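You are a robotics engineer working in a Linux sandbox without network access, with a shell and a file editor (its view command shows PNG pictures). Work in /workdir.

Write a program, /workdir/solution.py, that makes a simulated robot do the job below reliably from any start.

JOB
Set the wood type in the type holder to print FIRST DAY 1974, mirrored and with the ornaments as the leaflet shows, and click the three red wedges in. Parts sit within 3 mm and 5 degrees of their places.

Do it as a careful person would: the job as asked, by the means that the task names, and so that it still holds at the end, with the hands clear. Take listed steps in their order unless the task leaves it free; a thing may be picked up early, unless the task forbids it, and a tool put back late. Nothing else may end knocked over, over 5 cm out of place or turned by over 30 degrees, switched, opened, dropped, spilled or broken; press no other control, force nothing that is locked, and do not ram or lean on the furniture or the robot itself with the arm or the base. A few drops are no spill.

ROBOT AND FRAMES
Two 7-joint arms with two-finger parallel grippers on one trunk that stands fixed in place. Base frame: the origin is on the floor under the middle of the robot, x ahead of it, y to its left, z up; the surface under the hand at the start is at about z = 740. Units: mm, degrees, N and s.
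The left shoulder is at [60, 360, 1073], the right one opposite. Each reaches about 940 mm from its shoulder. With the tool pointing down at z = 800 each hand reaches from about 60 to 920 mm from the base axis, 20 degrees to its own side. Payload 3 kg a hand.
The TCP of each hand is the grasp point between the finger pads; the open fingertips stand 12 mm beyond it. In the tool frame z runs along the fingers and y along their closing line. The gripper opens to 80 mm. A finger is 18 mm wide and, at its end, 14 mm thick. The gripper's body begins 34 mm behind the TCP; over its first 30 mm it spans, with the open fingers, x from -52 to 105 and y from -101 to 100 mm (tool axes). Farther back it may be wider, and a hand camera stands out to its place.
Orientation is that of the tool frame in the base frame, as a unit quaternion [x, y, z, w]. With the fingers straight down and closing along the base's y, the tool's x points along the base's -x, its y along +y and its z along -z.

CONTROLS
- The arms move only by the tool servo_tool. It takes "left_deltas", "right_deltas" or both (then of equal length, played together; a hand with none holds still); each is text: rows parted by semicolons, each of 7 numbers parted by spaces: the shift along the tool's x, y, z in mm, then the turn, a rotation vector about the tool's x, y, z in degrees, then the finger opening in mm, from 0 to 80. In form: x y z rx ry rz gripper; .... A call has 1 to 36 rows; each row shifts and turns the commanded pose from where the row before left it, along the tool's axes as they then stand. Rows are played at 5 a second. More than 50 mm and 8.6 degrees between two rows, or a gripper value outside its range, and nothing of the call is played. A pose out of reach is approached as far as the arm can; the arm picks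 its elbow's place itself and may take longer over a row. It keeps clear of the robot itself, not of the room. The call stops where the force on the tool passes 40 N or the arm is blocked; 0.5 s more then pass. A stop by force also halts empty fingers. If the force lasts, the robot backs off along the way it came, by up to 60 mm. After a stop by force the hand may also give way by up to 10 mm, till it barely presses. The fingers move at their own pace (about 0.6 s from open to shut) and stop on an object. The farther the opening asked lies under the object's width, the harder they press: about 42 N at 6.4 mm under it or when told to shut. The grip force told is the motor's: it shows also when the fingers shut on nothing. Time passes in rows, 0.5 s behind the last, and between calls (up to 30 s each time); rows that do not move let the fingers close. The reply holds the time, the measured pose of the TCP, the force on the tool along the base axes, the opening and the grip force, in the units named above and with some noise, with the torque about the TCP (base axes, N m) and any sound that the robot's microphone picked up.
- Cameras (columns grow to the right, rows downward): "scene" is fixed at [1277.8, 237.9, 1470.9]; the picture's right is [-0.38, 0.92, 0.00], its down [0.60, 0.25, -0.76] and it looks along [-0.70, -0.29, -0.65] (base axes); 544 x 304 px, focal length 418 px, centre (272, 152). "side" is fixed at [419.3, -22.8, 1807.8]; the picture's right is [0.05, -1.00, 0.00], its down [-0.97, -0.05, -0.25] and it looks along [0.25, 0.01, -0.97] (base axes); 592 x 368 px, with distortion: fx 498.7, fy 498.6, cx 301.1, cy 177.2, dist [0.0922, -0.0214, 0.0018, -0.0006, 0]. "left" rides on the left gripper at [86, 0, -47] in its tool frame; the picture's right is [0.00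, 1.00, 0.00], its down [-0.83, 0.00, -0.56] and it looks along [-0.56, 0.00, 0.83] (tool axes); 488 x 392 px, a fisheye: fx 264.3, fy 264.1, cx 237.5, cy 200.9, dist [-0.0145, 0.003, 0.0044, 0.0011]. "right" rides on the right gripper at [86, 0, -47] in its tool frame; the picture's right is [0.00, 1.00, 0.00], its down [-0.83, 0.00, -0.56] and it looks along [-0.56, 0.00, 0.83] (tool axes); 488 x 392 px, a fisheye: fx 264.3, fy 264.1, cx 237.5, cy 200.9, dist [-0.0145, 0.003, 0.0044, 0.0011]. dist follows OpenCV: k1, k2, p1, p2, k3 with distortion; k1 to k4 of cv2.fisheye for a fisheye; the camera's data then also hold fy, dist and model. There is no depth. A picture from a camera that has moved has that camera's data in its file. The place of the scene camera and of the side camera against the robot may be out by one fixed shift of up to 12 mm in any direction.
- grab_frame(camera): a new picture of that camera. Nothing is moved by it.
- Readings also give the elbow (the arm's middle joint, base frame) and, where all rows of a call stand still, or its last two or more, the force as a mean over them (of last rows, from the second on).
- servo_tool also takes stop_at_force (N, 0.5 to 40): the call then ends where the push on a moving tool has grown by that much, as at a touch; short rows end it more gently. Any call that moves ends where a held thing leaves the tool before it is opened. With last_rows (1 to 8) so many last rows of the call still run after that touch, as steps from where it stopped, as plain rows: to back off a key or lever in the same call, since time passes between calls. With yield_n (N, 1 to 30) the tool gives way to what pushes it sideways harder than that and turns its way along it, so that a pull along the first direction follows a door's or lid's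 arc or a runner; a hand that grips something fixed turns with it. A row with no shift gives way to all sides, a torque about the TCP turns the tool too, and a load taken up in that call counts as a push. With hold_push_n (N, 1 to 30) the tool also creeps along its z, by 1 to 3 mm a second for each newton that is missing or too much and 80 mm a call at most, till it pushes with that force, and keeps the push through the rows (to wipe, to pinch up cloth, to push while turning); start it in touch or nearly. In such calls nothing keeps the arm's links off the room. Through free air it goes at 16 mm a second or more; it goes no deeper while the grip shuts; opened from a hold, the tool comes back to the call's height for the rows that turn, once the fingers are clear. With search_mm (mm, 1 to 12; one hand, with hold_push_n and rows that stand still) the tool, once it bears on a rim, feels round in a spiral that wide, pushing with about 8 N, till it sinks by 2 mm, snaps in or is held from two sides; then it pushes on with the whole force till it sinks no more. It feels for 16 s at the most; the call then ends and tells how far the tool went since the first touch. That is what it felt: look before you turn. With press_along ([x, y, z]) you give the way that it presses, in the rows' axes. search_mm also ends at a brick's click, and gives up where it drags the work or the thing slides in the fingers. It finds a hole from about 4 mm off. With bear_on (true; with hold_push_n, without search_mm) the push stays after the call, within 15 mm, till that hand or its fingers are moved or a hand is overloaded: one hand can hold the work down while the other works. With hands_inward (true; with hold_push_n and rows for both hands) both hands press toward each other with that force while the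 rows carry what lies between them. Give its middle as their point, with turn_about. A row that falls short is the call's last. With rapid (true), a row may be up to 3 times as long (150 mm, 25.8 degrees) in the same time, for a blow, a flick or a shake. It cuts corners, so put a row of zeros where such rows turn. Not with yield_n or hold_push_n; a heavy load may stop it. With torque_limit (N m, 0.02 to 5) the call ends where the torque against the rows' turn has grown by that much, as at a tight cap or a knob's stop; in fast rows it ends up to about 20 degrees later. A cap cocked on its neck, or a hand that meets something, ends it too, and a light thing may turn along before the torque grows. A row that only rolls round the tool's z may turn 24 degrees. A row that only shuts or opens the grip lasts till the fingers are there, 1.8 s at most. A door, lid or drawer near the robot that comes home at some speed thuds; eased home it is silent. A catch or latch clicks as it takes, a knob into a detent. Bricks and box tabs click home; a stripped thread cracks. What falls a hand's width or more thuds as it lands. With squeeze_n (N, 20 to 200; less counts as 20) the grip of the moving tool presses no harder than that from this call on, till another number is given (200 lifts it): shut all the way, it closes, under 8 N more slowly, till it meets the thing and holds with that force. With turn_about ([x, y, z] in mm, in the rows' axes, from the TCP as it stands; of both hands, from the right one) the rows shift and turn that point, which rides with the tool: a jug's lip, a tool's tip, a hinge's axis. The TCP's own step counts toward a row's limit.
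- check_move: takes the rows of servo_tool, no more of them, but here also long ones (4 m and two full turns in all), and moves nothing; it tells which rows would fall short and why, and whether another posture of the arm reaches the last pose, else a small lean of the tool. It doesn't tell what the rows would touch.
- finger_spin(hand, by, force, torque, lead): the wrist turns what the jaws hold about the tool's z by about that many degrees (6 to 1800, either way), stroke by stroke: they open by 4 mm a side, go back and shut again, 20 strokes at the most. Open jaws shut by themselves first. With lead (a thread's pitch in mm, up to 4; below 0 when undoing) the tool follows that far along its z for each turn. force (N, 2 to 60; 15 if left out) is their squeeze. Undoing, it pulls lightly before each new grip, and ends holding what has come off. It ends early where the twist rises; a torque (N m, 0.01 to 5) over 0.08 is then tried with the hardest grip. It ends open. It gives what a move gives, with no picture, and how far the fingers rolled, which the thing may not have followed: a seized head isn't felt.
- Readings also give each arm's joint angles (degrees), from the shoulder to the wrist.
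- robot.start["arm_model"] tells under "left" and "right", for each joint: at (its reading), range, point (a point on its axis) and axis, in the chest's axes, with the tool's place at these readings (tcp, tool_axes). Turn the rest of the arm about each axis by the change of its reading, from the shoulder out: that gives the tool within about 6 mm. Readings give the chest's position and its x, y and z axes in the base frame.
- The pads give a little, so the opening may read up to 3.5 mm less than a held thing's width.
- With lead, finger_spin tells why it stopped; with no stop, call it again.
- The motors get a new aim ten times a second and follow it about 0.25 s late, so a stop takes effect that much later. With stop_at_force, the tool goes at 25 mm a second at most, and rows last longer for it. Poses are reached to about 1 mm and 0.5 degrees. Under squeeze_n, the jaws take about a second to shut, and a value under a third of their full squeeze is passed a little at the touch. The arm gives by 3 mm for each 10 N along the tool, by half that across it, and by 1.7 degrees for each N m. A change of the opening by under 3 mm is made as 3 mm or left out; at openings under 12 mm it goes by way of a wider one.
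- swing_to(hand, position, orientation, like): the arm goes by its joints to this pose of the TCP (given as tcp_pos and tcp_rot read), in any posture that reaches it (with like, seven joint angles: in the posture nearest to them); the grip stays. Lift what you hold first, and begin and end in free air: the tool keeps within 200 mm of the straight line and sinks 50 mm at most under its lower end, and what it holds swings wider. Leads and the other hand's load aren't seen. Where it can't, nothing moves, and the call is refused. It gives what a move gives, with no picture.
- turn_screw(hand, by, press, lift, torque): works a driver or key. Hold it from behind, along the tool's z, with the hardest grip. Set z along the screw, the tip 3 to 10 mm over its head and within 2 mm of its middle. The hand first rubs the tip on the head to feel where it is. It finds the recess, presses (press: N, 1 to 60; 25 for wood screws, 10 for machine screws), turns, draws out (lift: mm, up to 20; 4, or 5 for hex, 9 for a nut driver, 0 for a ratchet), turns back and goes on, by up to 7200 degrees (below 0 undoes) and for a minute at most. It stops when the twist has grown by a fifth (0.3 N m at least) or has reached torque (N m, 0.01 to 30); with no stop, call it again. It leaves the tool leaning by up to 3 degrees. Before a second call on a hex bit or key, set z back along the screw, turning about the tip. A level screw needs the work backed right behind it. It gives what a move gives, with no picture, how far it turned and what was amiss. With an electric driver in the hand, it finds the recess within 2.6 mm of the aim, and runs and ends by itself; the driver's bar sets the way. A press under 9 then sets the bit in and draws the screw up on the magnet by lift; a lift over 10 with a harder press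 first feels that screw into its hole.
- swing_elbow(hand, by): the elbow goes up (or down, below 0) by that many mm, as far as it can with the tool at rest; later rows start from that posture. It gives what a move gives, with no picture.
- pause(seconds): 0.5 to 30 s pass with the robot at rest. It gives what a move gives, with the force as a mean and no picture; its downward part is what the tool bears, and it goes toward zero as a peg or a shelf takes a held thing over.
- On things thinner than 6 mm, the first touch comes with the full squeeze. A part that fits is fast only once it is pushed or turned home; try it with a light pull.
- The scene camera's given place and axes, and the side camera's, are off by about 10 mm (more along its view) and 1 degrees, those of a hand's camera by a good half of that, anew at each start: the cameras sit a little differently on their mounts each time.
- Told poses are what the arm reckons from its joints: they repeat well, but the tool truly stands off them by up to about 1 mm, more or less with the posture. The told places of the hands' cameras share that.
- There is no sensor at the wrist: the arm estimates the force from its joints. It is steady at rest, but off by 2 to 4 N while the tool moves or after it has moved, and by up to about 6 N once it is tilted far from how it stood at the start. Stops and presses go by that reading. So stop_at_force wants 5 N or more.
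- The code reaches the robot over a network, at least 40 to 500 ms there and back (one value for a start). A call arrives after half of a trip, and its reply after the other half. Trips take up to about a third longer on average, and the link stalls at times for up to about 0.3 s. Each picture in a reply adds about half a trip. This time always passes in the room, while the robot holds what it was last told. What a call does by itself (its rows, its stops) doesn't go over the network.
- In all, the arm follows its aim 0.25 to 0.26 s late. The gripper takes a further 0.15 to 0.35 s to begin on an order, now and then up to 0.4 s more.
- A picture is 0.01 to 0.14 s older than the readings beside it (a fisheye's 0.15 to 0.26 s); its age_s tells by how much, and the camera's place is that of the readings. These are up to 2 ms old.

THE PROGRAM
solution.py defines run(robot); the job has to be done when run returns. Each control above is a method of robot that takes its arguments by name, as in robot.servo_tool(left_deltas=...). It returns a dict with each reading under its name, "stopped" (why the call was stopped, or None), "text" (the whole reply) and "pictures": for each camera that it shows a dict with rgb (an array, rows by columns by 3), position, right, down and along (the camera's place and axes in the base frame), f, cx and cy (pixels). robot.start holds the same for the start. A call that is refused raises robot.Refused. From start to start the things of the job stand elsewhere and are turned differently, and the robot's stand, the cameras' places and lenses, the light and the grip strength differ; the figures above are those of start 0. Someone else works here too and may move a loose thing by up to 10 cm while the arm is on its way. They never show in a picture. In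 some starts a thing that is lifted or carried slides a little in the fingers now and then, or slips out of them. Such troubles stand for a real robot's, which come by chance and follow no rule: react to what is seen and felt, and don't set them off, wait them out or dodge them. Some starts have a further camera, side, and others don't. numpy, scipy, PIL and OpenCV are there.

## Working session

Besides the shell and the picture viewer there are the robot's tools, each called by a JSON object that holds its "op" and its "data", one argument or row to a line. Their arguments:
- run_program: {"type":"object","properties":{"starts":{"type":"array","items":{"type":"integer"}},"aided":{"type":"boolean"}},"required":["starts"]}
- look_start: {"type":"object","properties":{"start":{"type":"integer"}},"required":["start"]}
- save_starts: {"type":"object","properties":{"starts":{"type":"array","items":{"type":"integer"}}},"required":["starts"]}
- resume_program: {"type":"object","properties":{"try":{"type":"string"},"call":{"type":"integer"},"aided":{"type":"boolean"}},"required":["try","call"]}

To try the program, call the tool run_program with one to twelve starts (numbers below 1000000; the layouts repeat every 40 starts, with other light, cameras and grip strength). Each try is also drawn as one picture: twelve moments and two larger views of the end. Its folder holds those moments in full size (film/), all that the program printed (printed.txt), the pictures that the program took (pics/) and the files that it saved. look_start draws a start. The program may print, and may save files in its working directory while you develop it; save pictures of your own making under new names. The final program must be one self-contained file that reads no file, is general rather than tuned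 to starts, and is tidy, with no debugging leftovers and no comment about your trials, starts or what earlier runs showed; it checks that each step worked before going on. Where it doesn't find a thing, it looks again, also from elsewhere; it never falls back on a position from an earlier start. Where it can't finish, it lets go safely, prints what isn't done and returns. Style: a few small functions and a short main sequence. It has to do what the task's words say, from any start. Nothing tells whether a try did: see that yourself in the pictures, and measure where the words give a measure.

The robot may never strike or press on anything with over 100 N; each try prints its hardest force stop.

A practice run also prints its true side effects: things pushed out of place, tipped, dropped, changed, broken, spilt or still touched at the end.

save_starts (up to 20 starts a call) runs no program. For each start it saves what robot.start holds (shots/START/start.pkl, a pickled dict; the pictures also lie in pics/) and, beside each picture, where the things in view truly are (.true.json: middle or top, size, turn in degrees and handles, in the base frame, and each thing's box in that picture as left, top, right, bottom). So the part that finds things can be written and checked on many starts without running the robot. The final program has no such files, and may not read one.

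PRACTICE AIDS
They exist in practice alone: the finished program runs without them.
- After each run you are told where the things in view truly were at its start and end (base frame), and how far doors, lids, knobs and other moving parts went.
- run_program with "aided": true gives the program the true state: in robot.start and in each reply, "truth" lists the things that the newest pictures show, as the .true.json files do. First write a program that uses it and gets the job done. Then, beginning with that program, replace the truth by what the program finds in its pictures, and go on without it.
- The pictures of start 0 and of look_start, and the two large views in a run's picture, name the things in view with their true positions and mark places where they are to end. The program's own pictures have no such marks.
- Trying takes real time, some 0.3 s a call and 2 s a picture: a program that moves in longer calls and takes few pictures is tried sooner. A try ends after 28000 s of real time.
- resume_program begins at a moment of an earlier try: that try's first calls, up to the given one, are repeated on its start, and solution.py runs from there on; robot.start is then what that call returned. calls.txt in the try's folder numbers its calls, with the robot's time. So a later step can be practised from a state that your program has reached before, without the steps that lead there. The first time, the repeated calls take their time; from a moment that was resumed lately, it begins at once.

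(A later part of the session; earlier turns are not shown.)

```bash
cd /workdir/dev; cat parts/h_job.py
```

```text
# ---------------------------------------------------------------- taking a part up and putting it down


def go_above(scene, hand, tool):
    """Takes the hand to above a pose, if the arm can go on to that pose; tells whether it did."""
    poses = route(scene, hand, hand.tool, above(tool))
    if poses is None:
        return False
    make_way(scene, hand)
    if not hand.can_follow(poses + hand.line(above(tool), tool)):
        return False
    travel(scene, hand, above(tool))
    return True


def approach(scene, part, place):
    """Takes a hand to above the part, turned for the best grip; gives that hand and the grip."""
    for _, hand, grip in ways_to_take(scene, part, place):
        hand.opening = grip.opening(part)
        LOG.say("approach", part.kind, hand.name, grip)  # DEBUG
        if go_above(scene, hand, grip.tool(part)):
            return hand, grip
    scene.loose.remove(part)
    scene.lost = part.middle
    raise Setback(f"the {part.kind} can't be reached")


def look_closely(scene, hand, part):
    """The part as a look from close by shows it, if it still is as it was seen before."""
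    view = hand.look()
    scene.loose.remove(part)
    scene.lost = part.middle
    if part.stands and not part.seated and slant(view, part.middle) < 58:
        seen = recognise([view], part.middle, scene.known, part.level)
    elif part.sure:
        seen = fit_part([view], part, scene.known)
    else:
        examine(scene, part.middle, part.kind)
        raise Setback("the part's face can't be read from there")
    if not note(scene, seen, sure=True) or not alike(seen, part, 20) or apart(seen.middle, part.middle) > 8:
        raise Setback(f"the {part.kind} isn't as it was seen before")
    note_neighbours(scene, view, seen.middle)
    seen.pose = min(same_looking(seen.kind, seen.pose), key=lambda at: angle_between(part.pose, at))
    return seen


def between_pads(part, width):
    """A gripped part in the tool's frame, turned flat against the pads if the opening tells that it has."""
    axis = np.abs(part.pose[1, :3]).argmax()
    turn = Rotation.align_vectors([(0, np.sign(part.pose[1, axis]), 0)], [part.pose[:3, axis]])[0]
    flat = width < (*KINDS[part.kind][:2], FACE)[axis] + 0.5
    return Part(part.kind, nudged(part.pose, np.r_[0, 0, 0, turn.as_rotvec(degrees=True) * flat]))


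def take(scene, hand, part, grip):
    """Grips the part and lifts it."""
    tool, hold = grip.tool(part), grip.hold(part)
    if margins(hand, tool, hand.opening, scene.obstacles(without=part))[1] < 0.5:
        raise Setback("there is no room for this grip")
    hand.settle(tool @ pose((0, 0, -grip.depth - 9)), 0.8, 1.0)
    hand.shift(tool[:3, 2] * (tool[:3, 2] @ (tool - hand.tool)[:3, 3]), step=5, stop_at_force=8)
    short = tool[:3, 2] @ (tool - hand.tool)[:3, 3]
    if short > grip.depth / 2:
        raise Setback("the fingers have met something")
    hand.set_fingers(0)
    if not min(KINDS[part.kind][:2]) - 4 < hand.width < opening_for(part.kind, hold) - 4:
        raise Setback("the fingers haven't got the part")
    scene.loose.remove(part)
    hand.held, hand.misses = between_pads(Part(part.kind, inverse(hold @ pose((0, 0, -short)))), hand.width), 0
    if stopped := hand.move(above(hand.tool), step=15, rest=0):
        raise Setback(stopped)


def fetch(scene, part, place):
    """Takes a part up for a place; gives the hand that holds it."""
    hand, grip = approach(scene, part, place)
    take(scene, hand, look_closely(scene, hand, part), grip)
    return hand


def measure_hold(scene, hand, view):
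    """Finds how the part sits in the fingers now; it may have slid."""
    freedoms = np.kron(np.diag([1, 4]), view.tool[:3, :3].T)
    flat = np.abs(hand.held.pose[1, :3]).max() > 0.995
    seen = fit_part([view], carried(hand), scene.known, freedoms[:2])
    slid = fit_part([view], seen, scene.known, freedoms[[0, 1, 2, 4]] if flat else freedoms, rounds=9)
    for fit in (seen, slid):  # DEBUG
        change = inverse(view.tool) @ fit.pose @ inverse(hand.held.pose) @ pose(hand.held.middle)  # DEBUG
        LOG.say("hold", fit.kind, "change", change[:3, 3] - hand.held.middle, turn_of(change), "misfit", fit.misfit)  # DEBUG
    seen = slid if slid.misfit < 0.8 * seen.misfit - 0.015 else seen
    if seen.misfit < 0.35:
        hand.held = Part(seen.kind, inverse(view.tool) @ seen.pose)


def lower_onto_table(hand, tool):
    """Lowers the held part from above this pose till it touches the table, and lets go; gives it as it was then."""
    tool = shifted(tool, (0, 0, TABLE - Part(hand.held.kind, tool @ hand.held.pose).level))
    if not hand.move(shifted(tool, (0, 0, 5)), step=10, rest=0, stop_at_force=8):
        hand.lower(tool[2, 3] - 2, 1, 5)
    part, hand.held = carried(hand), None
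    hand.set_fingers(hand.width + 10)
    hand.move(above(hand.tool), step=20)
    return part


def put_down(scene, hand, place):
    """Puts the held part on the table, standing if it can be, to take it up again in a better way."""
    for _ in range(3):
        hold = inverse(hand.held.pose)
        spot = next((at for at in stopovers(scene, hand, place) if go_above(scene, hand, at @ hold)), None)
        if spot is None:
            raise Setback("there is no room to put the part down")
        measure_hold(scene, hand, view := hand.look())
        if not note_neighbours(scene, view, spot[:3, 3]) and angle_between(inverse(hold), hand.held.pose) < 6:
            break
    LOG.say("put down", spot[:3, 3], "tilt", tilt_of(spot), "tool tilt", 180 - tilt_of(spot @ hold))  # DEBUG
    part = lower_onto_table(hand, spot @ hold)
    scene.lost = part.middle
    if tilt_of(part.pose) < 30:
        scene.loose.append(Part(part.kind, upright(*part.pose[:2, 3], TABLE, yaw_of(part.pose)), sure=True))
    else:
        examine(scene, part.middle, part.kind)


# ---------------------------------------------------------------- setting a part into the holder


def seating(scene, hand, place):
    """The tool's pose with the held part seated in its place, or None if it can't be set as it is held."""
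    hold = inverse(hand.held.pose)
    if abs(hold[1, 1]) < 0.995 or hold[2, 2] > -0.95:
        return None
    cost, tool = best_seat(scene, hand, place, hold)
    drop = release_pose(scene, tool, hand.width)[2, 3] - tool[2, 3]
    LOG.say("aim", cost, "drop", drop)  # DEBUG
    return tool if cost < np.inf and drop < 9.2 else None


def aim_at(scene, hand, place):
    """Measures holder and hold; gives the tool's pose with the part seated, or None if it can't be set so."""
    tool = seating(scene, hand, place)
    for _ in range(4):
        if tool is None:
            break
        measure_hold(scene, hand, measure_holder(scene, hand, tool))
        meant, tool = tool, seating(scene, hand, place)
        if tool is not None and np.linalg.norm((tool - meant)[:3, 3]) < 15:
            return tool
    return None


def lag(scene, place):
    """How far short of its own place the last part in this place's row stands."""
    row = [at.pose[0, 3] - part.pose[0, 3] for part, at in zip(scene.set, places()) if at in row_of(place)]
    return max(row[-1], 0) if row else 0.0


def lower_in(scene, hand, tool, allowance):
    """Lowers the held part into its pocket; if it meets the rim, feels round for the way in."""
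    depth, ready = release_pose(scene, tool, hand.width)[2, 3], shifted(tool, (0, 0, FACE + 4))
    hand.settle(ready)
    if hand.off(ready) > 2.5:
        raise Setback("the arm falls short of the pocket")
    for _ in range(3):
        hand.lower(depth, 2, 5)
        height = hand.tool[2, 3]
        if height < depth + allowance:
            return
        if abs(height - tool[2, 3] - (RIM - FLOOR)) < 2:
            LOG.say("RIM", height - tool[2, 3])  # DEBUG
            hand.play([hand.tool], hold_push_n=6, search_mm=3)
            if hand.tool[2, 3] > height - 2:
                break
    raise Setback("the part doesn't go into its pocket")


def close_up(scene, hand, tool):
    """Pushes along the pocket, to about this pose, till the row is closed; then backs just clear of the touch."""
    along = scene.holder[:3, 0]
    near, far = (shifted(hand.tool, along * (along @ (tool - hand.tool)[:3, 3] + past)) for past in (-1.5, 5.5))
    hand.play(hand.line(hand.tool, near, 1.5) + hand.line(near, far, 0.5), stop_at_force=5)
    closed = along @ hand.tool[:3, 3]
    LOG.say("closed at", closed - along @ tool[:3, 3], "holder z", scene.holder[2, 3])  # DEBUG
    for _ in range(4):
        if (free := closed - along @ hand.tool[:3, 3]) < 1.1:
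            hand.shift(along * (free - 1.7))
    LOG.say("free", closed - along @ hand.tool[:3, 3])  # DEBUG


def insert(scene, hand, place, tool):
    """Sets the held part into its pocket, up against its neighbour, and lets go."""
    if hand.off(tool) > 130:
        travel(scene, hand, above(tool))
    gap = {"waves": 0.0, "wedge": lag(scene, place) / 2 + 0.3}.get(place.kind, lag(scene, place) + 3.8)
    lower_in(scene, hand, shifted(tool, -gap * scene.holder[:3, 0]), 2.5 if place.kind == "wedge" else 1.5)
    if place in row_of(place)[1:-1]:
        close_up(scene, hand, tool)
    elif place in row_of(place)[:-1]:
        hand.shift((gap - 1.5) * scene.holder[:3, 0], step=1, stop_at_force=5)
    scene.lost, hand.held = carried(hand).middle, None
    hand.set_fingers(hand.width + 3.6)
    hand.move(at_height(hand.tool, TRAVEL), step=15, rest=0)


def shortfall(scene, part, place):
    """How far short of this place a part stands, the right way round, in the place's pocket; None if it doesn't."""
    room = place.pose[0, 3] - row_of(place)[-1].pose[0, 3] + 4.5
    for at in same_looking(part.kind, part.pose):
        miss = inverse(scene.holder @ place.pose) @ at
        along, across, up = miss[:3, 3]
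        if -room < along < 3.5 and abs(across) < 2 and abs(up) < 5 and angle_between(np.eye(4), miss) < 12:
            return -along
    return None


def check_seat(scene, hand, place, tool):
    """Looks where the part has come to stand."""
    view = measure_holder(scene, hand, tool, [place])
    seen = fit_part([view], Part(place.kind, scene.holder @ place.pose, seated=True), scene.known)
    miss = inverse(scene.holder @ place.pose) @ seen.pose  # DEBUG
    LOG.say("seat", place.kind, miss[:3, 3], "yaw", yaw_of(miss), "misfit", seen.misfit)  # DEBUG
    if seen.misfit < GOOD_FIT and shortfall(scene, seen, place) is not None:
        scene.loose.append(seen)
    else:
        examine(scene, apply(scene.holder @ place.pose, (-6, 0, 10)), place.kind)


def push_home(scene, part, place, short):
    """Pushes a part that stands short of its place along its pocket, with the shut fingertips."""
    def behind(grip, gap):
        return grip.tool(Part(place.kind, scene.holder @ place.pose @ pose((-KINDS[place.kind][0] / 2 - 9 - gap, 0, -1.5))))

    hand, grip = min(product(scene.hands, SETTING_GRIPS),
                     key=lambda way: way[1].awkwardness + strain(way[0], behind(way[1], short), 0, scene.fixtures))
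    scene.loose.remove(part)
    scene.lost, hand.opening = part.middle, 0.0
    measure_holder(scene, hand, behind(grip, 0), [Part(place.kind, place.pose @ pose((-short, 0, 0)))])
    start = behind(grip, short + 3)
    travel(scene, hand, above(start))
    hand.settle(shifted(start, (0, 0, 14)), 1.0, 1.0)
    if hand.lower(start[2, 3], 2, 5):
        close_up(scene, hand, behind(grip, 0))
    hand.move(at_height(hand.tool, TRAVEL), step=15, rest=0)
    check_seat(scene, hand, place, behind(grip, 0))


def accept(scene, part, place, short):
    """Counts a part as set if the next one can close the gap before it, or else pushes it on; tells which."""
    if place in row_of(place)[:-1] and short > (3.5 if place is row_of(place)[-2] else 7):
        push_home(scene, part, place, short)
        return False
    scene.loose.remove(part)
    scene.set.append(Part(place.kind, place.pose @ pose((-short, 0, 0))))
    return True


def set_part(scene, place):
    """Takes a part of the right kind a step nearer to the place; tells whether one stands there."""
    hand = next((hand for hand in scene.hands if hand.held), None)
    if hand is None:
        part = find(scene, place.kind)
        if (short := shortfall(scene, part, place)) is not None:
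            return accept(scene, part, place, short)
        hand = fetch(scene, part, place)
    hand.misses += 1
    tool = aim_at(scene, hand, place) if hand.misses <= 2 else None
    if tool is None:
        put_down(scene, hand, place)
    else:
        insert(scene, hand, place, tool)
        check_seat(scene, hand, place, tool)
    return False


def click_in(scene, place):
    """Pushes a wedge down with the shut fingertips; tells whether it has clicked."""
    hand = min(scene.hands, key=lambda hand: apart(hand.tool[:3, 3], scene.holder[:3, 3]))
    hand.set_fingers(0)
    clicks, heading = hand.clicks, hand.heading(hand.tool)
    for force in (25, 32, 38):
        tool = pointing(apply(scene.holder @ place.pose, (-5, 0, WEDGE_HEIGHT + TIP)), heading)
        travel(scene, hand, above(tool))
        hand.settle(shifted(tool, (0, 0, 10)), 1.0, 1.0)
        hand.lower(tool[2, 3] - force / 2, 1, force)
        hand.move(above(tool))
        if hand.clicks > clicks:
            return True
        measure_holder(scene, hand, tool)
    return False


def shows_face(view, part):
    """Whether the view shows the part's face within 3 mm of where it is meant to be."""
    if part.kind == "wedge":
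        top = apply(part.pose, grid((-3, 3), (-6, 6), WEDGE_HEIGHT))
        return bool(np.all(view.sample(view.red, top) > view.sample(view.wood, top)))
    face = cv2.resize(glyph(part.kind)[0].T, None, fx=0.25, fy=0.25, interpolation=cv2.INTER_AREA)
    xs, ys = (np.arange(-5.5 - size / 2, 6 + size / 2) / 2 for size in face.shape)
    seen = view.sample(view.wood, apply(part.pose, grid(xs, ys, FACE - 1)))
    return best_match(seen, cv2.GaussianBlur(np.float32(255 - face), (0, 0), 1.2))[0] > 0.5


def check_forme(scene):
    """Looks over the filled holder; tells whether every part is to be seen in its place."""
    views = views_round(scene, scene.holder[:3, 3], 130, 2)
    if not any(locate_holder(scene, view) for view in views):
        return False
    parts = [Part(place.kind, scene.holder @ place.pose) for place in places()]
    LOG.say("final", [part.kind for part in parts if not any(shows_face(view, part) for view in views)])  # DEBUG
    return all(any(shows_face(view, part) for view in views) for part in parts)


# ---------------------------------------------------------------- the job


def recover(scene):
    """Notes what has slipped out of the fingers, and brings a hand that is down back up."""
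    for hand in scene.hands:
        if hand.held and not hand.grips():
            scene.lost, hand.held = carried(hand).middle, None
        if hand.tool[2, 3] < TRAVEL - 4:
            if not hand.held and hand.opening == 0 and hand.width > 5:
                hand.set_fingers(hand.width + 5)
            hand.move(above(hand.tool), step=15)


def persist(scene, tries, aim, step, *arguments):
    """Repeats a step, which tells whether its aim is reached, and gives up after so many tries."""
    for _ in range(tries):
        try:
            recover(scene)
            if step(scene, *arguments):
                return
        except Setback as setback:
            LOG.say("SETBACK", setback)  # DEBUG
            print(f"While {aim}: {setback}.")
    raise GiveUp(f"{aim} has failed")


def clear_away(scene):
    """Puts down what a hand still holds, and takes both hands out of the way."""
    for hand in scene.hands:
        for spot in free_spots(scene, scene.obstacles()) if hand.held else []:
            if go_above(scene, hand, tool := shifted(hand.tool, spot + (0, 0, TABLE + 15) - carried(hand).middle)):
                lower_onto_table(hand, tool)
                break
    park(scene, scene.hands)
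    return True


def run(robot):
    scene = Scene(robot)
    LOG.start(scene)  # DEBUG
    try:
        persist(scene, 3, "finding the things", look_round)
        for place in places():
            persist(scene, 20, f"setting the {place.kind}", set_part, place)
            if place.kind == "wedge":
                persist(scene, 3, "clicking a wedge in", click_in, place)
        persist(scene, 2, "checking the type", check_forme)
        print("The type is set and the three wedges have clicked in.")
    except GiveUp as trouble:
        print(f"Not done: {trouble}. Still to be set:", [place.kind for place in places()[len(scene.set):]])
    with suppress(GiveUp):
        persist(scene, 3, "clearing away", clear_away)
```

```bash
cd /workdir/dev; cat parts/b_view.py parts/d_parts.py
```

```text
# ---------------------------------------------------------------- pictures


class View:
    """A picture of a hand camera, with the camera's true mount taken into account."""

    def __init__(self, picture, camera, tool, opening=80.0):
        self.picture, self.camera, self.tool, self.opening = picture, camera, tool, opening
        left, _, right = np.linalg.svd(np.array([picture[axis] for axis in ("right", "down", "along")], float).T)
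        self.told = pose(tool[:3, 3])
        self.told[:3, :3] = left @ right
        if camera.mount is None:
            camera.mount = pose(apply(inverse(self.told), picture["position"]))
        self.focal = np.array([picture["f"], picture.get("fy", picture["f"])])
        self.centre = np.array([picture["cx"], picture["cy"]])
        rgb = np.asarray(picture["rgb"], np.float32)
        if camera.balance is None:
            grey = np.median(rgb[20:200, 100:-100].reshape(-1, 3), axis=0)
            camera.balance = np.float32(grey.mean() / grey)
        glare = np.clip((rgb.min(axis=2, keepdims=True) - 215) / 30, 0, 1)
        red, green, blue = np.moveaxis(rgb * (camera.balance * (1 - glare) + glare), 2, 0)
        self.grey = (red + green + blue) / 3
        self.wood = np.maximum(np.minimum(red - blue, 3 * (green - blue)), 0)
        self.red = np.maximum(red - green - 1.2 * np.maximum(green - blue, 0), 0)

    @property
    def pose(self):
        return self.told @ self.camera.mount

    @property
    def eye(self):
        return self.pose[:3, 3]

    def bent(self, angle):
        return angle * np.polyval([*self.picture["dist"][::-1], 1], angle ** 2)

    def project(self, points):
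        at = self.pose
        local = (np.asarray(points, float) - at[:3, 3]) @ at[:3, :3]
        radius = np.hypot(local[..., :1], local[..., 1:2]) + 1e-9
        return local[..., :2] * self.bent(np.arctan2(radius, local[..., 2:])) / radius * self.focal + self.centre

    @cached_property
    def clear(self):
        """1 where the picture shows the room, 0 outside the lens and on the hand's own fingers."""
        mask = np.zeros(self.grey.shape, np.float32)
        cv2.circle(mask, np.int32(self.centre).tolist(), int(self.focal[0]), 1, -1)
        mask[[0, -1]] = mask[:, [0, -1]] = 0
        for side, (low, high) in product((1, -1), FINGER_OUTLINES):
            corners = np.array(list(product(*zip(low, high)))) + (0, self.opening / 2, 0)
            outline = self.project(apply(self.tool, corners * (1, side, 1)))
            cv2.fillConvexPoly(mask, cv2.convexHull(np.int32(outline)), 0)
        return mask

    def sample(self, image, points):
        """The image's values where these points (rows by columns by 3) appear."""
        return cv2.remap(image, np.float32(self.project(points)), None, cv2.INTER_LINEAR)

    def shows(self, points):
        return bool(self.sample(self.clear, np.reshape(points, (1, -1, 3))).min() > 0.5)

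    def colour_of(self, kind):
        return self.red if kind == "wedge" else self.wood


FINGER_OUTLINES = [((-10, -1, -10), (10, 15, 13)), ((-12, 7, -40), (12, 28, -8)), ((-33, -40, -60), (33, 80, -33))]


class Patch:
    """A small undistorted cut-out of a view round a point, onto which parts can be drawn for comparison."""

    FINE = 3

    def __init__(self, view, point, radius):
        self.view, self.eye = view, view.eye
        along = unit(point - self.eye)
        right = unit(np.cross(view.pose[:3, 1], along))
        axes = np.array([right, np.cross(along, right), along])
        self.scale = min(view.focal[0] / np.linalg.norm(point - self.eye), 48 / radius)
        focal = self.scale * np.linalg.norm(point - self.eye)
        self.size = 2 * int(radius * self.scale + 3)
        steps = (np.arange(self.size) - (self.size - 1) / 2) / focal
        self.points = self.eye + along + steps[None, :, None] * axes[0] + steps[:, None, None] * axes[1]
        middle = (self.size * self.FINE - 1) / 2
        lens = np.array([[focal * self.FINE, 0, middle], [0, focal * self.FINE, middle], [0, 0, 1]])
        self.matrix = lens @ np.c_[axes, -axes @ self.eye]

    def read(self, image):
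        return self.view.sample(image, self.points)

    def canvas(self):
        return np.zeros((self.size * self.FINE,) * 2, np.uint8)

    def outline(self, points):
        image = points @ self.matrix[:, :3].T + self.matrix[:, 3]
        return np.int32(np.clip(image[:, :2] / np.maximum(image[:, 2:], 1), -4000, 4000) * 16)

    def shrunk(self, canvas):
        small = cv2.resize(canvas, (self.size,) * 2, interpolation=cv2.INTER_AREA)
        return cv2.GaussianBlur(np.float32(small) / 255, (5, 5), 0.7)

    def silhouette(self, points):
        return self.shrunk(cv2.fillConvexPoly(self.canvas(), cv2.convexHull(self.outline(points)), 255, shift=4)) > 0.3

    def draw(self, kind, at):
        """How much of each pixel every face of the part covers with its own colour."""
        corners, faces = solid(kind)
        corners = apply(at, corners)
        normals = np.cross(corners[faces[:, 1]] - corners[faces[:, 0]], corners[faces[:, 2]] - corners[faces[:, 1]])
        facing = faces[np.einsum("ij,ij->i", normals, self.eye - corners[faces[:, 0]]) > 0]
        outline, labels = self.outline(corners), self.canvas()
        for number, face in enumerate(facing):
            cv2.fillConvexPoly(labels, outline[face], number + 1, shift=4)
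        if kind != "wedge" and apply(inverse(at), self.eye)[2] > BODY:
            bitmap, to_part = glyph(kind)
            for z in (BODY, (BODY + FACE) / 2, FACE):
                warp = self.matrix @ at @ np.array([[1, 0, 0], [0, 1, 0], [0, 0, z], [0, 0, 1]]) @ to_part
                labels[cv2.warpPerspective(bitmap, warp, labels.shape, flags=cv2.INTER_NEAREST) > 0] = 0
        return np.array([self.shrunk(cv2.compare(labels, n + 1, cv2.CMP_EQ)) for n in range(max(len(facing), 1))])


class Sighting:
    """The pixels of one view that tell about one part: its own and those close round it, but no other part's."""

    def __init__(self, view, part, others=(), margin=4.0):
        self.patch = patch = Patch(view, part.middle, radius_of(part.kind) + margin)
        self.colour = patch.read(view.colour_of(part.kind))
        corners = part.corners
        if part.seated:
            corners[:, 2] = np.maximum(corners[:, 2], RIM + 1)
        own = np.uint8(patch.silhouette(corners))
        depth = cv2.distanceTransform(own, cv2.DIST_L2, 3) - cv2.distanceTransform(1 - own, cv2.DIST_L2, 3)
        self.used = (depth > -margin * patch.scale - 1) & (patch.read(view.clear) > 0.9)
        self.used &= (own > 0) | ~patch.silhouette(part.corners)
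        distance = np.linalg.norm(part.middle - patch.eye)
        for other in others:
            if unit(other.middle - patch.eye) @ unit(part.middle - patch.eye) > np.cos(75 / distance):
                covered = cv2.dilate(np.uint8(patch.silhouette(other.corners)), np.ones((5, 5))) > 0
                behind = np.linalg.norm(other.middle - patch.eye) > distance
                self.used &= ~(covered & (depth < 2)) if behind else ~covered
        self.seen = float(self.used[depth > 0].mean()) if own.any() else 0.0
        self.blank = not self.used.any() or self.colour[self.used].std() < 4

    def errors(self, kind, at):
        """What the drawn part leaves unexplained in the picture, with free shading and sharpness."""
        faces = self.patch.draw(kind, at)
        whole, colour = faces.sum(axis=0), self.colour[self.used]
        rows, columns = np.indices(whole.shape) / self.patch.size - 0.5
        blur = cv2.GaussianBlur(whole, (0, 0), 1.2) - whole
        terms = np.vstack([[np.ones_like(whole), whole, blur, whole * rows, whole * columns], faces])[:, self.used]
        gains = np.linalg.solve(terms @ terms.T + np.diag([1e-3, 1e-3, 0.3, 1, 1] + [3.0] * len(faces)), terms @ colour)
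        return (colour - gains @ terms * (gains[1] > 0) + self.blank * 5) / (2 * colour.std() + 1)


FREE = np.diag([1, 1, 1, 4, 4, 4.0])
ON_LEVEL = FREE[[0, 1, 5]]
GOOD_FIT = 0.23


def nudged(at, step):
    """A part's pose after a small shift and turn about its middle, both along the base's axes."""
    middle = apply(at, (0, 0, BODY / 2))
    return pose(middle + step[:3], step[3:]) @ pose(-middle) @ at


def fit_part(views, part, others=(), freedoms=ON_LEVEL, rounds=6):
    """The part moved along the given freedoms to where its drawing matches the views best."""
    at, misfit = part.pose, 9.0
    for number in range(rounds):
        if number % 3 == 0:
            guess = Part(part.kind, at, seated=part.seated)
            sightings = [Sighting(view, guess, [other for other in others if other is not part]) for view in views]
            sightings = [sighting for sighting in sightings if sighting.seen > 0.3]
            if all(sighting.blank for sighting in sightings):
                return Part(part.kind, at, 9.0, part.seated)
            probe = (1.0 if number == 0 else 0.5) / min(sighting.patch.scale for sighting in sightings)

        def errors(amounts):
            return np.concatenate([s.errors(part.kind, nudged(at, amounts @ freedoms)) for s in sightings])

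        now = errors(np.zeros(len(freedoms)))
        slopes = np.array([errors(step) - errors(-step) for step in np.eye(len(freedoms)) * probe]) / (2 * probe)
        weighted = slopes / np.hypot(1, now / 0.25)
        step = -np.linalg.solve(weighted @ slopes.T + 0.3 * np.eye(len(freedoms)), weighted @ now)
        trials = {k: float(np.sqrt(np.mean(errors(np.clip(k * step, -3, 3)) ** 2))) for k in (0.5, 1, 2)}
        best = min(trials, key=trials.get)
        at, misfit = nudged(at, np.clip(best * step, -3, 3) @ freedoms), trials[best]
    return Part(part.kind, at, misfit, part.seated)


# ---------------------------------------------------------------- finding the parts


def slant(view, points):
    """How many degrees from straight down the view looks at the points."""
    return np.degrees(np.arccos(unit(view.eye - points)[..., 2]))


def coloured_spots(views, leaflets, known=(), level=TABLE):
    """Places on a level where all views that can tell show a small wooden or red thing that isn't known."""
    points = grid(np.arange(250, 1050, 2), np.arange(-600, 750, 2), level + 13)
    least = np.full(points.shape[:2], np.inf, np.float32)
    disc = cv2.getStructuringElement(cv2.MORPH_ELLIPSE, (37, 37))
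    for view in views:
        valid = (view.sample(view.clear, points) > 0.9) & (slant(view, points) < 62) & ~screened(view, points, leaflets)
        colour = view.sample(np.maximum(view.wood, view.red), points)
        colour -= 2 * cv2.morphologyEx(cv2.GaussianBlur(colour, (0, 0), 2), cv2.MORPH_OPEN, disc)
        colour *= valid * view.sample(uncovered(view, known), points)
        light = cv2.GaussianBlur(view.sample(view.grey, points), (0, 0), 15)
        share = cv2.GaussianBlur(colour, (0, 0), 3) / (light + 20)
        least = np.where(cv2.erode(np.uint8(valid), np.ones((7, 7))) > 0, np.minimum(least, share), least)
    least[np.isinf(least)] = 0
    peaks = (least == cv2.dilate(least, np.ones((15, 15)))) & (least > 0.05)
    return points[peaks][np.argsort(-least[peaks])]


def likely_parts(view, spot, others, kinds, level, fallen):
    """Parts of these kinds round the spot that look like what the view shows there, the likeliest first."""
    tries, height = [], level + BODY / 2
    image = view.colour_of(kinds[0]) * uncovered(view, [part for part in others if part.middle[2] + 5 > level], 0)
    for kind in kinds:
        slack = 0.75 * radius_of(kind)
        patch = Patch(view, np.r_[spot[:2], height], radius_of(kind) + slack)
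        colour, cut = patch.read(image), round(slack * patch.scale)
        yaws = range(0, 180 if kind in SAME_BOTH_WAYS and not fallen else 360, 15)
        for rest, yaw in product(rests(kind)[:None if fallen else 1], yaws):
            at = upright(*spot[:2], level, yaw) @ rest
            score, row, column = best_match(colour, patch.draw(kind, at).sum(axis=0)[cut:-cut, cut:-cut])
            rays = patch.points[tuple(patch.size // 2 + np.array([[row - cut, 0], [column - cut, 0]]))] - view.eye
            there, here = rays * (height - view.eye[2]) / rays[:, 2:]
            tries.append(Part(kind, shifted(at, there - here), -score, seated=TABLE + 5 < level < RIM - 5))
    return sorted(tries, key=lambda part: part.misfit)


def recognise(views, spot, others, level=TABLE, fallen=None):
    """The standing part that fits best at a spot, with the misfits of the kinds that come close.

    If fallen names a kind, it is the best fitting part of that kind instead, however it rests.
    """
    near = grid(spot[0] + np.arange(-6, 7, 3), spot[1] + np.arange(-6, 7, 3), level + BODY / 2)
    red = views[0].sample(views[0].red, near).mean() > views[0].sample(views[0].wood, near).mean()
    kinds, chosen = [fallen] if fallen else [kind for kind in KINDS if (kind == "wedge") == red], []
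    for view in views[:None if fallen else 1]:
        wanted = len(chosen) + (4 if fallen else 5)
        for part in likely_parts(view, spot, others, kinds, level, fallen):
            if len(chosen) < wanted and not any(alike(part, other, 40) for other in chosen):
                chosen.append(part)
    fits = sorted((fit_part(views, part, others) for part in chosen), key=lambda part: part.misfit)
    fits[0].rivals = {part.kind: part.misfit for part in fits[::-1]}
    return fits[0]


def leaning(views, part, others):
    """The part as it fits the views best if it may lean any way."""
    starts = [part.pose]
    if 0.12 < part.misfit < 0.5:
        sightings = [sighting for view in views if (sighting := Sighting(view, part, others, 8)).seen > 0.3]
        turns = Rotation.random(1200, random_state=0).as_rotvec(degrees=True)
        starts += sorted((nudged(part.pose, np.r_[0, 0, 0, turn]) for turn in turns),
                         key=lambda at: sum(np.sum(s.errors(part.kind, at) ** 2) for s in sightings))[:8]
    fits = [fit_part(views, Part(part.kind, at, seated=part.seated), others, FREE, rounds=9) for at in starts]
    best = min(fits, key=lambda fit: fit.misfit)
    return best if best.misfit < 0.75 * part.misfit else part


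def alike(part, other, degrees):
    """Whether two parts are of one kind and turned alike."""
    turns = [angle_between(other.pose, at) for at in same_looking(part.kind, part.pose)]
    return part.kind == other.kind and min(turns) < degrees


def same_looking(kind, at):
    return [at, at @ upright(0, 0, 0, 180)] if kind in SAME_BOTH_WAYS else [at]


def best_views(views, spot, leaflets, number=2):
    """The views that show a spot largest."""
    round_it = np.add(spot, rectangle(0, 0, 24, 24))
    good = [view for view in views if view.shows(round_it) and not screened(view, (round_it + spot) / 2, leaflets).any()]
    return sorted(good, key=lambda view: np.linalg.norm(view.eye - spot) ** 2 / (view.eye[2] - spot[2]))[:number]
```

```bash
cd /workdir/dev; cat parts/c_find.py dbg.py; cat exp.sh chaos.sh; cat exp/_head.py; ls exp /workdir/runs
```

```text
# ---------------------------------------------------------------- finding the leaflets and the holder


def sheet_pose(x, y, yaw):
    """A leaflet's frame: y along its foot, z up the sheet, x out of its back."""
    return upright(x, y, TABLE, yaw) @ pose(turn=(0, LEAN, 0)) @ pose((0, 0, 6))


def screened(view, points, leaflets):
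    """Which of the points lie behind a leaflet in this view, or right on it."""
    hidden = np.zeros(points.shape[:-1], bool)
    for leaflet in leaflets:
        eye, ends = (apply(inverse(leaflet), at) + (8, 0, 0) for at in (view.eye, points))
        through = eye + (ends - eye) * (eye[0] / (eye[0] - ends[..., :1] + 1e-9))
        inside = (np.abs(through[..., 1]) < SHEET[0] / 2 + 4) & (np.abs(through[..., 2] - SHEET[1] / 2) < SHEET[1] / 2)
        hidden |= inside & (eye[0] * ends[..., 0] < 0)
    return hidden


def contrast(image, valid, reach):
    """The brightness against that of the surroundings, 0 where nothing is seen."""
    level, valid = np.log(np.float32(image) + 12), np.float32(valid)
    around = cv2.GaussianBlur(level * valid, (0, 0), reach) / (cv2.GaussianBlur(valid, (0, 0), reach) + 1e-6)
    return (level - around) * valid


def mosaic(views, points, reach, leaflets=()):
    """The contrast on a plane of points, from all views together."""
    total, count = 0.0, 0.3
    for view in views:
        valid = (view.sample(view.clear, points) > 0.9) & ~screened(view, points, leaflets)
        total, count = total + contrast(view.sample(view.grey, points), valid, reach), count + valid
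    return np.float32(total / count)


def best_match(image, template):
    """The highest correlation, and the row and column of the template's corner there."""
    _, score, _, (column, row) = cv2.minMaxLoc(cv2.matchTemplate(image + grain(image.shape), template, cv2.TM_CCOEFF_NORMED))
    return score, row, column


def grain(shape):
    """A fine chequer that keeps blank areas from matching anything."""
    return np.float32(np.indices(shape).sum(axis=0) % 2) * 0.1


def find_leaflet(views, pictures, xs=(650, 1100), ys=(-700, 900)):
    """The pose of the leaflet with these pictures that stands within the given bounds, or None."""
    across, up = np.arange(-SHEET[0] / 2, SHEET[0] / 2 + 1, 5), np.arange(0, SHEET[1] - 40, 5)
    drawn = np.full((len(across), len(up)), 180, np.uint8)
    for text, grey in zip(pictures, (50, 110)):
        cv2.fillPoly(drawn, [np.int32((quad - (across[0], 0))[:, ::-1] * 16 / 5) for quad in numbers(text)], grey, shift=4)
    template = contrast(cv2.GaussianBlur(drawn, (0, 0), 0.8), drawn > 0, 8)
    line, tries = np.arange(*ys, 5), []
    for x in np.arange(*xs, 10):
        score, row, _ = best_match(mosaic(views, apply(sheet_pose(x, 0, 0), grid(0, line, up)), 8), template)
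        tries.append((score, x, line[row] - across[0]))

    def mismatch(place):
        return -best_match(mosaic(views, apply(sheet_pose(*place), grid(0, across, up)), 8), template)[0]

    start = np.array([*max(tries)[1:], 0.0])
    steps = np.vstack([start, start + np.diag([6, 6, 2])])
    found = minimize(mismatch, start, method="Nelder-Mead", options=dict(initial_simplex=steps, xatol=0.3, fatol=1e-3))
    LOG.say("leaflet", found.x, found.fun)  # DEBUG
    return sheet_pose(*found.x) if found.fun < -0.5 else None


def search_holder(views, leaflets, middle=(650, 100), reach=(400, 650), filling=()):
    """The rough pose of the holder, with these parts in it, somewhere round the given middle; or None."""
    xs, ys = (np.arange(m - r, m + r, 3.0) for m, r in zip(middle, reach))
    image, tries = mosaic(views, grid(xs, ys, RIM), 7, leaflets), []
    shapes = [(rectangle(*OUTLINE), 80)] + [(rectangle(*pocket), 35) for pocket in POCKETS]
    shapes += [(part.corners[:4], 130) for part in filling]
    for yaw in range(0, 360, 6):
        drawn = np.full((73, 73), 130, np.uint8)
        for corners, grey in shapes:
            corners = apply(upright(108, 108, 0, yaw), corners)
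            cv2.fillConvexPoly(drawn, np.int32(corners[:, 1::-1] * 16 / 3), grey, shift=4)
        tries.append((*best_match(image, contrast(cv2.GaussianBlur(drawn, (0, 0), 0.8), drawn > 0, 7)), yaw))
    score, row, column, yaw = max(tries)
    LOG.say("holder search", score, xs[row + 36], ys[column + 36], yaw)  # DEBUG
    return upright(xs[row + 36], ys[column + 36], RIM, yaw) if score > 0.35 else None


@lru_cache(None)
def rim_points():
    """Points on the holder's top edges, the way along each edge, the way onto the top, and which edge a pocket."""
    rows = []
    for number, box in enumerate([OUTLINE] + POCKETS):
        corners = rectangle(*box, EDGE)
        for start, end in zip(corners, np.roll(corners, -1, axis=0)):
            along, length = unit(end - start), np.linalg.norm(end - start)
            onto = np.cross(along, (0, 0, 1 if number else -1))
            places = np.linspace(4, length - 4, max(5, round(length / 5)))
            rows += [(start + along * place, along, onto, number > 0) for place in places]
    return [np.array(column) for column in zip(*rows)]


def uncovered(view, parts, margin=3):
    """1 where the view shows neither the hand nor one of the parts, nor is within so many pixels of them."""
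    usable = view.clear.copy()
    for part in parts:
        cv2.fillConvexPoly(usable, cv2.convexHull(np.int32(view.project(part.corners))), 0)
    return cv2.erode(usable, np.ones((2 * margin + 1,) * 2))


def rim_in_view(view, holder, reach, usable):
    """The rim points that can be seen, the pixels where their edges are, the edges' normals and their strengths."""
    points, along, onto, pocket = rim_points()
    pixels = view.project(apply(holder, points))
    tangents = unit(view.project(apply(holder, points + along / 10)) - pixels)
    normals = tangents[:, ::-1] * (1, -1)
    normals *= np.sign(np.sum(normals * (view.project(apply(holder, points + onto / 10)) - pixels), axis=1))[:, None]
    steps = np.arange(-reach - 2, reach + 2.01, 0.25)
    lines = np.float32(pixels[:, None] + steps[:, None] * normals[:, None])
    profiles = np.mean([cv2.remap(view.grey, lines + np.float32(k * tangents[:, None]), None, cv2.INTER_LINEAR)
                        for k in range(-2, 3)], axis=0)
    slopes = gaussian_filter1d((profiles / (profiles.max(axis=1, keepdims=True) + 5)) ** 1.6, 2.5, axis=1, order=1)
    slopes[~pocket] = np.abs(slopes[~pocket])
    peak = slopes[:, 7:-7].argmax(axis=1) + 7
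    before, top, after = (slopes[np.arange(len(peak)), peak + k] for k in (-1, 0, 1))
    offsets = steps[peak] + np.clip((before - after) / np.minimum(before - 2 * top + after, -1e-9) / 8, -0.25, 0.25)
    strength = np.clip(top / 0.03, 0, 1) * (np.abs(offsets) < reach)
    side = np.sum(unit(points - apply(inverse(holder), view.eye)) * onto, axis=1)
    edge_on = ~pocket & (side > 0) & (side < 0.15)
    seen = (cv2.remap(usable, np.float32(pixels[None]), None, cv2.INTER_LINEAR)[0] > 0.9) & ~edge_on
    return points[seen], (pixels + offsets[:, None] * normals)[seen], normals[seen], strength[seen], pocket[seen]


def fit_holder(view, guess, parts=(), reaches=(10, 8, 6, 4, 3, 2, 2), trust=0.5):
    """The holder's pose as its edges show it in this view, and the share of its edges that fit it.

    The parts hide some of the edges; trust tells how firmly the holder is taken to lie on the table.
    """
    usable, holder, share = uncovered(view, parts), guess, 0.0
    for reach in reaches:
        points, pixels, normals, strength, pocket = rim_in_view(view, holder, reach, usable)
        if len(points) < 30:
            return guess, 0.0
        weights = strength * np.where(pocket, 1, 0.5)

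        def distances(step):
            at = holder @ pose(step[:3], step[3:6])
            return np.sum((view.project(apply(at, points)) - pixels) * normals, axis=1) - step[6] * pocket

        def errors(step):
            at, scale = holder @ pose(step[:3], step[3:6]), reach / 5
            misses = distances(step) * weights
            robust = np.sign(misses) * scale * np.sqrt(np.log1p((misses / scale) ** 2))
            level = np.r_[at[2, 3] - RIM, at[2, :2] * 400] * trust * (1 if reach < 5 else 10)
            return np.r_[robust, level, step[:6] / 100, step[6] * 2]

        step = least_squares(errors, np.zeros(7), max_nfev=12).x
        share = float(np.average((np.abs(distances(step)) < 0.9) & (strength > 0.3), weights=1 + 2 * pocket))
        holder = holder @ pose(step[:3], step[3:6])
    return holder, share


def solve_mount(camera, views, holders):
    """The mount under which the holder lies still on the table in all views, that holder, and each view's miss."""
    corners = rectangle(*OUTLINE)
    seen = [apply(inverse(view.pose) @ holder, corners) for view, holder in zip(views, holders)]

    def misses(values):
        mount, wanted = camera.mount @ pose(values[:3], values[3:6]), apply(upright(*values[6:8], RIM, values[8]), corners)
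        return np.array([apply(view.told @ mount, points) - wanted for view, points in zip(views, seen)])

    first = np.r_[np.zeros(6), holders[-1][:2, 3], yaw_of(holders[-1])]
    found = least_squares(lambda values: np.r_[misses(values).ravel(), values[:3] / 20, values[3:6]], first, loss="soft_l1").x
    mount = camera.mount @ pose(found[:3], found[3:6])
    return mount, upright(*found[6:8], RIM, found[8]), np.abs(misses(found)).max(axis=(1, 2))


import numpy as np, pickle, time, sys
np.set_printoptions(precision=2,suppress=True,linewidth=200)
class Log:
    def __init__(s): s.on=False; s.views=[]; s.t0=time.time(); s.scene=None; s.f=None
    def start(s,scene): s.on=True; s.scene=scene; s.f=open('debug.txt','w'); s.v=open('views.pkl','wb'); s.n=0
    def say(s,*a):
        if s.on: print('%4d'%(time.time()-s.t0),*[('%.2f'%x if isinstance(x,(float,np.floating)) else x) for x in a],file=s.f,flush=True)
    def view(s,v):
        if not s.on: return
        sc=s.scene; h=v.camera
        pickle.dump(dict(n=s.n,hand=h.name,pic={k:x for k,x in v.picture.items() if k!='rgb'},tool=v.tool,opening=v.opening,mount=h.mount,balance=h.balance,mounts={x.name:x.mount for x in sc.hands},balances={x.name:x.balance for x in sc.hands},
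            held=h.held and (h.held.kind,h.held.pose),holder=sc.holder,leaflets=sc.leaflets,area=sc.area,loose=[(p.kind,p.pose,p.misfit) for p in sc.loose],set=[(p.kind,p.pose) for p in sc.set]),s.v); s.v.flush()
        s.say('view',s.n,h.name,'elbow',h.reading.get(h.name+'_elbow')); s.n+=1
    def move(s,h,target,opt):
        if not s.on: return
        r=h.reading; extra=[l for l in r['text'].split('\n') if not l.startswith(('left','right','chest','t:'))]
        s.say('  move',h.name[0],target[:3,3],'hd %.0f'%h.heading(target),'err',h.tool[:3,3]-target[:3,3],'w %.1f'%h.width,'F',np.array(r[h.name+'_force']),'t',r['t'],opt or '',extra or '')
    def part(s,tag,p):
        if s.on: s.say(tag,p.kind,p.middle,'yaw %.1f'%np.degrees(np.arctan2(p.pose[1,0],p.pose[0,0])),'up %.2f'%p.pose[2,2],'misfit',p.misfit)
    def holder(s,sc,h,share):
        if s.on: s.say('holder',h[:3,3],'yaw %.2f'%np.degrees(np.arctan2(h[1,0],h[0,0])),'tilt',np.degrees(h[2,:2]),'share',share)
LOG=Log()
#!/bin/sh
cat /workdir/dev/parts/[a-z]_*.py > /workdir/dev/core.py; cat /workdir/dev/core.py /workdir/dev/exp/_head.py /workdir/dev/exp/$1.py > /workdir/solution.py
#!/bin/sh
sed "s/MODE_/'$1'/; s/P_:/$2:/; s/SEED_/$3/" /workdir/dev/exp/chaos.py > /workdir/dev/exp/chaos_.py; sh /workdir/dev/exp.sh chaos_


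import pickle
def load_states(folder):
    out=[]; f=open('/workdir/runs/'+folder+'/views.pkl','rb')
    while True:
        try: out.append(pickle.load(f))
        except Exception: return out
def resumed(robot,folder,n):
    L=load_states(folder); e=L[n]; scene=Scene(robot); LOG.start(scene)
    for hand in scene.hands:
        mine=[x for x in L[:n+1] if x['hand']==hand.name]
        later=[x for x in L if x['hand']==hand.name]
        if 'mounts' in e: hand.mount=e['mounts'][hand.name]; hand.balance=e['balances'][hand.name]
        elif later: hand.mount=later[-1]['mount']; hand.balance=mine[-1]['balance']
        hand.opening=hand.width
        if e['hand']==hand.name and e['held']: hand.held=Part(*e['held']); hand.opening=0
    scene.holder=e['holder']; scene.leaflets=e['leaflets']; scene.area=e['area']
    scene.fixtures=np.vstack([leaflet_points(l,i>0) for i,l in enumerate(scene.leaflets)])
    scene.loose=[Part(*p) for p in e['loose']]; scene.set=[Part(*p) for p in e['set']]
    return scene
def truth(reply,*names):
    for t in reply.get('truth',[]):
        if not names or any(n in t['name'] for n in names): LOG.say('TRUTH',t['name'],t.get('centre'),t.get('size'),t.get('turn'),{k:v for k,v in t.items() if k not in('name','centre','size','turn','box')})
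/workdir/runs:
003_start3
004_start0
005_start0
006_start0
007_start0
008_start12
008_start16
008_start32
008_start33
008_start5
010_start12
011_start12
012_start12
013_start12
014_start12
015_start12
016_start18
016_start29
016_start33
016_start8
017_start12
017_start8
018_start12
019_start12
020_start11
020_start3
020_start33
020_start7
021_start3
021_start33
022_start3
023_start3
024_start0
024_start11
024_start16
024_start3
025_start16
026_start3
027_start3
028_start0
028_start11
028_start16
028_start21
028_start36
028_start6
029_start10
029_start12
030_start13
030_start25
030_start29
030_start39
031_start41
031_start42
032_start124
032_start129
032_start134
032_start135
032_start137
032_start42
033_start124
033_start137
034_start139
034_start140
034_start142
034_start143
034_start144
034_start146

exp:
_head.py
chaos.py
chaos_.py
e1.py
e10.py
e2.py
e3.py
e4.py
e5.py
e6.py
e7.py
e8.py
e9.py
lag.py
```

```bash
cd /workdir/runs/034_start144; grep -n "approach I" debug.txt | head -3; awk '/approach I/{c++} c==1' debug.txt | cut -c1-220 | head -45
```

```text
160: 291 approach I left Grip(heading=0, pitch=0, roll=0, depth=4.2, ahead=0.0, aside=0.0)
 291 approach I left Grip(heading=0, pitch=0, roll=0, depth=4.2, ahead=0.0, aside=0.0)
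 294   move l [710.76 304.84 810.  ] hd 19 err [-0.26  0.16 -1.8 ] w 29.7 F [ 1.7 -1.6  1.1] t 185.20  
 295 view 35 left elbow [315.9, 283.1, 1260.0]
 297 note I [710.2  304.84 750.2 ] yaw 19.3 up 1.00 misfit 0.08
 300   move l [710.2  304.84 781.4 ] hd 19 err [ 0.2  -0.14  0.1 ] w 29.7 F [ 0.8 -3.6 -0.2] t 189.20  
 301   move l [710.4 304.7 768.2] hd 19 err [-0.1  0.2  0.5] w 29.7 F [ 0.5 -3.3  0.4] t 190.80 {'stop_at_force': 8} 
 302   move l [710.3 304.9 768.7] hd 19 err [-0.1  0.1 -0.1] w 19.5 F [ 0.5 -3.1  0.3] t 192.90  
 303   move l [710.17 305.16 810.  ] hd 19 err [-0.47 -0.76 -0.1 ] w 19.5 F [ 1.2 -2.2 -1.1] t 194.30  
 303 aim 0.51 drop 4.69
 308   move l [708.18  48.51 810.  ] hd -90 err [ 0.32  0.89 -1.1 ] w 19.5 F [-0.3 -2.1 -0.3] t 198.50  
 310 view 36 left elbow [327.9, 241.0, 1216.1]
 310 holder [675.   141.11 761.71] yaw -90.09 tilt [ 0.04 -0.07] share 0.98
 310 hold I change [-0.84  0.29  0.  ] [ 0. -0.  0.] misfit 0.05
 310 hold I change [-0.44  0.28 -0.19] [ 0.   -3.56  0.  ] misfit 0.04
 310 aim 0.51 drop 4.74
 312   move l [708.07 101.39 805.4 ] hd -90 err [ 0.63 -0.69  0.  ] w 19.5 F [-0.2 -1.6  0.9] t 201.20  
 314   move l [708.07 101.39 805.4 ] hd -90 err [0.03 0.31 0.1 ] w 19.5 F [ 1.5 -0.9  1.6] t 203.00  
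 317   move l [708.1  101.7  783.15] hd -90 err [-0.4   0.1  -0.75] w 19.5 F [ 1.  -2.2 -0.2] t 206.40 {'stop_at_force': 5} 
 321   move l [707.68  90.3  782.41] hd -90 err [0.72 4.1  0.39] w 19.5 F [-0.8 -1.8 -1.7] t 210.20 {'stop_at_force': 5} ["stopped in row 16 (left hand): the force on the tool changed by as much as was asked; the command
 321 closed at 1.40 holder z 761.71
 322   move l [708.4  96.1 782.8] hd -90 err [-0.1 -0.1 -0.3] w 19.5 F [ 0.4 -3.  -1.1] t 211.40  
 322 free 1.60
 323   move l [708.3  96.  782.5] hd -90 err [0. 0. 0.] w 23.8 F [ 0.3 -3.  -1. ] t 212.80  
 325   move l [708.3  96.  810. ] hd -90 err [-0.7  0.3  0.9] w 23.8 F [ 0.3 -2.6  0. ] t 213.90  
 326   move l [707.99  49.8  810.  ] hd -90 err [ 0.01  0.2  -0.6 ] w 23.8 F [ 0.6 -1.9  2.1] t 215.50  
 327 view 37 left elbow [329.0, 244.1, 1216.9]
 327 holder [674.91 140.63 761.76] yaw -90.10 tilt [ 0.05 -0.03] share 0.97
 327 seat I [ 0.49  0.21 -0.  ] yaw -0.59 misfit 0.33
 329   move l [735.86  89.4  830.  ] hd -22 err [-0.16  0.2  -0.4 ] w 79.9 F [-1.1 -4.1 -0.6] t 220.10  
 331 view 38 left elbow [324.0, 234.1, 1218.0]
 333   move l [692.56  75.18 830.  ] hd -122 err [-0.26 -0.88  0.5 ] w 79.9 F [-0.5 -2.4  1. ] t 224.20  
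 335 view 39 left elbow [322.1, 272.0, 1247.0]
 338   move l [723.93 125.74 830.  ] hd 58 err [-0.03  0.36 -0.5 ] w 79.9 F [-0.9 -3.3 -1.6] t 230.40  
 338 view 40 left elbow [304.0, 210.9, 1230.9]
 355 examined I [707.92 110.62 755.  ] yaw 89.5 up 0.00 misfit 0.06
 355 note I [707.92 110.62 755.  ] yaw 89.5 up 0.00 misfit 0.06
 462 SETBACK the I can't be reached
 476   move l [689.02 117.9  910.  ] hd -21 err [ 0.28 -0.6   1.2 ] w 79.9 F [ 0.8 -1.7  0.2] t 263.90  
 478 view 41 left elbow [273.1, 251.9, 1296.1]
 480   move l [718.37 127.97 910.  ] hd -121 err [ 0.23 -0.17 -0.3 ] w 79.9 F [-0.3 -1.1 -1.6] t 268.10  
 481 view 42 left elbow [303.0, 287.1, 1278.9]
 481 holder [674.62 140.69 761.94] yaw -89.98 tilt [-0.02 -0.  ] share 0.96
 484   move l [733.83 105.49 830.  ] hd -21 err [0.37 0.81 0.5 ] w 79.9 F [ 0.7 -4.1  0. ] t 272.90  
 485 view 43 left elbow [318.0, 229.1, 1224.0]
 487   move l [690.81  90.42 830.  ] hd -121 err [ 0.09 -0.42  0.5 ] w 79.9 F [ 1.5 -2.1  0.8] t 277.10  
```

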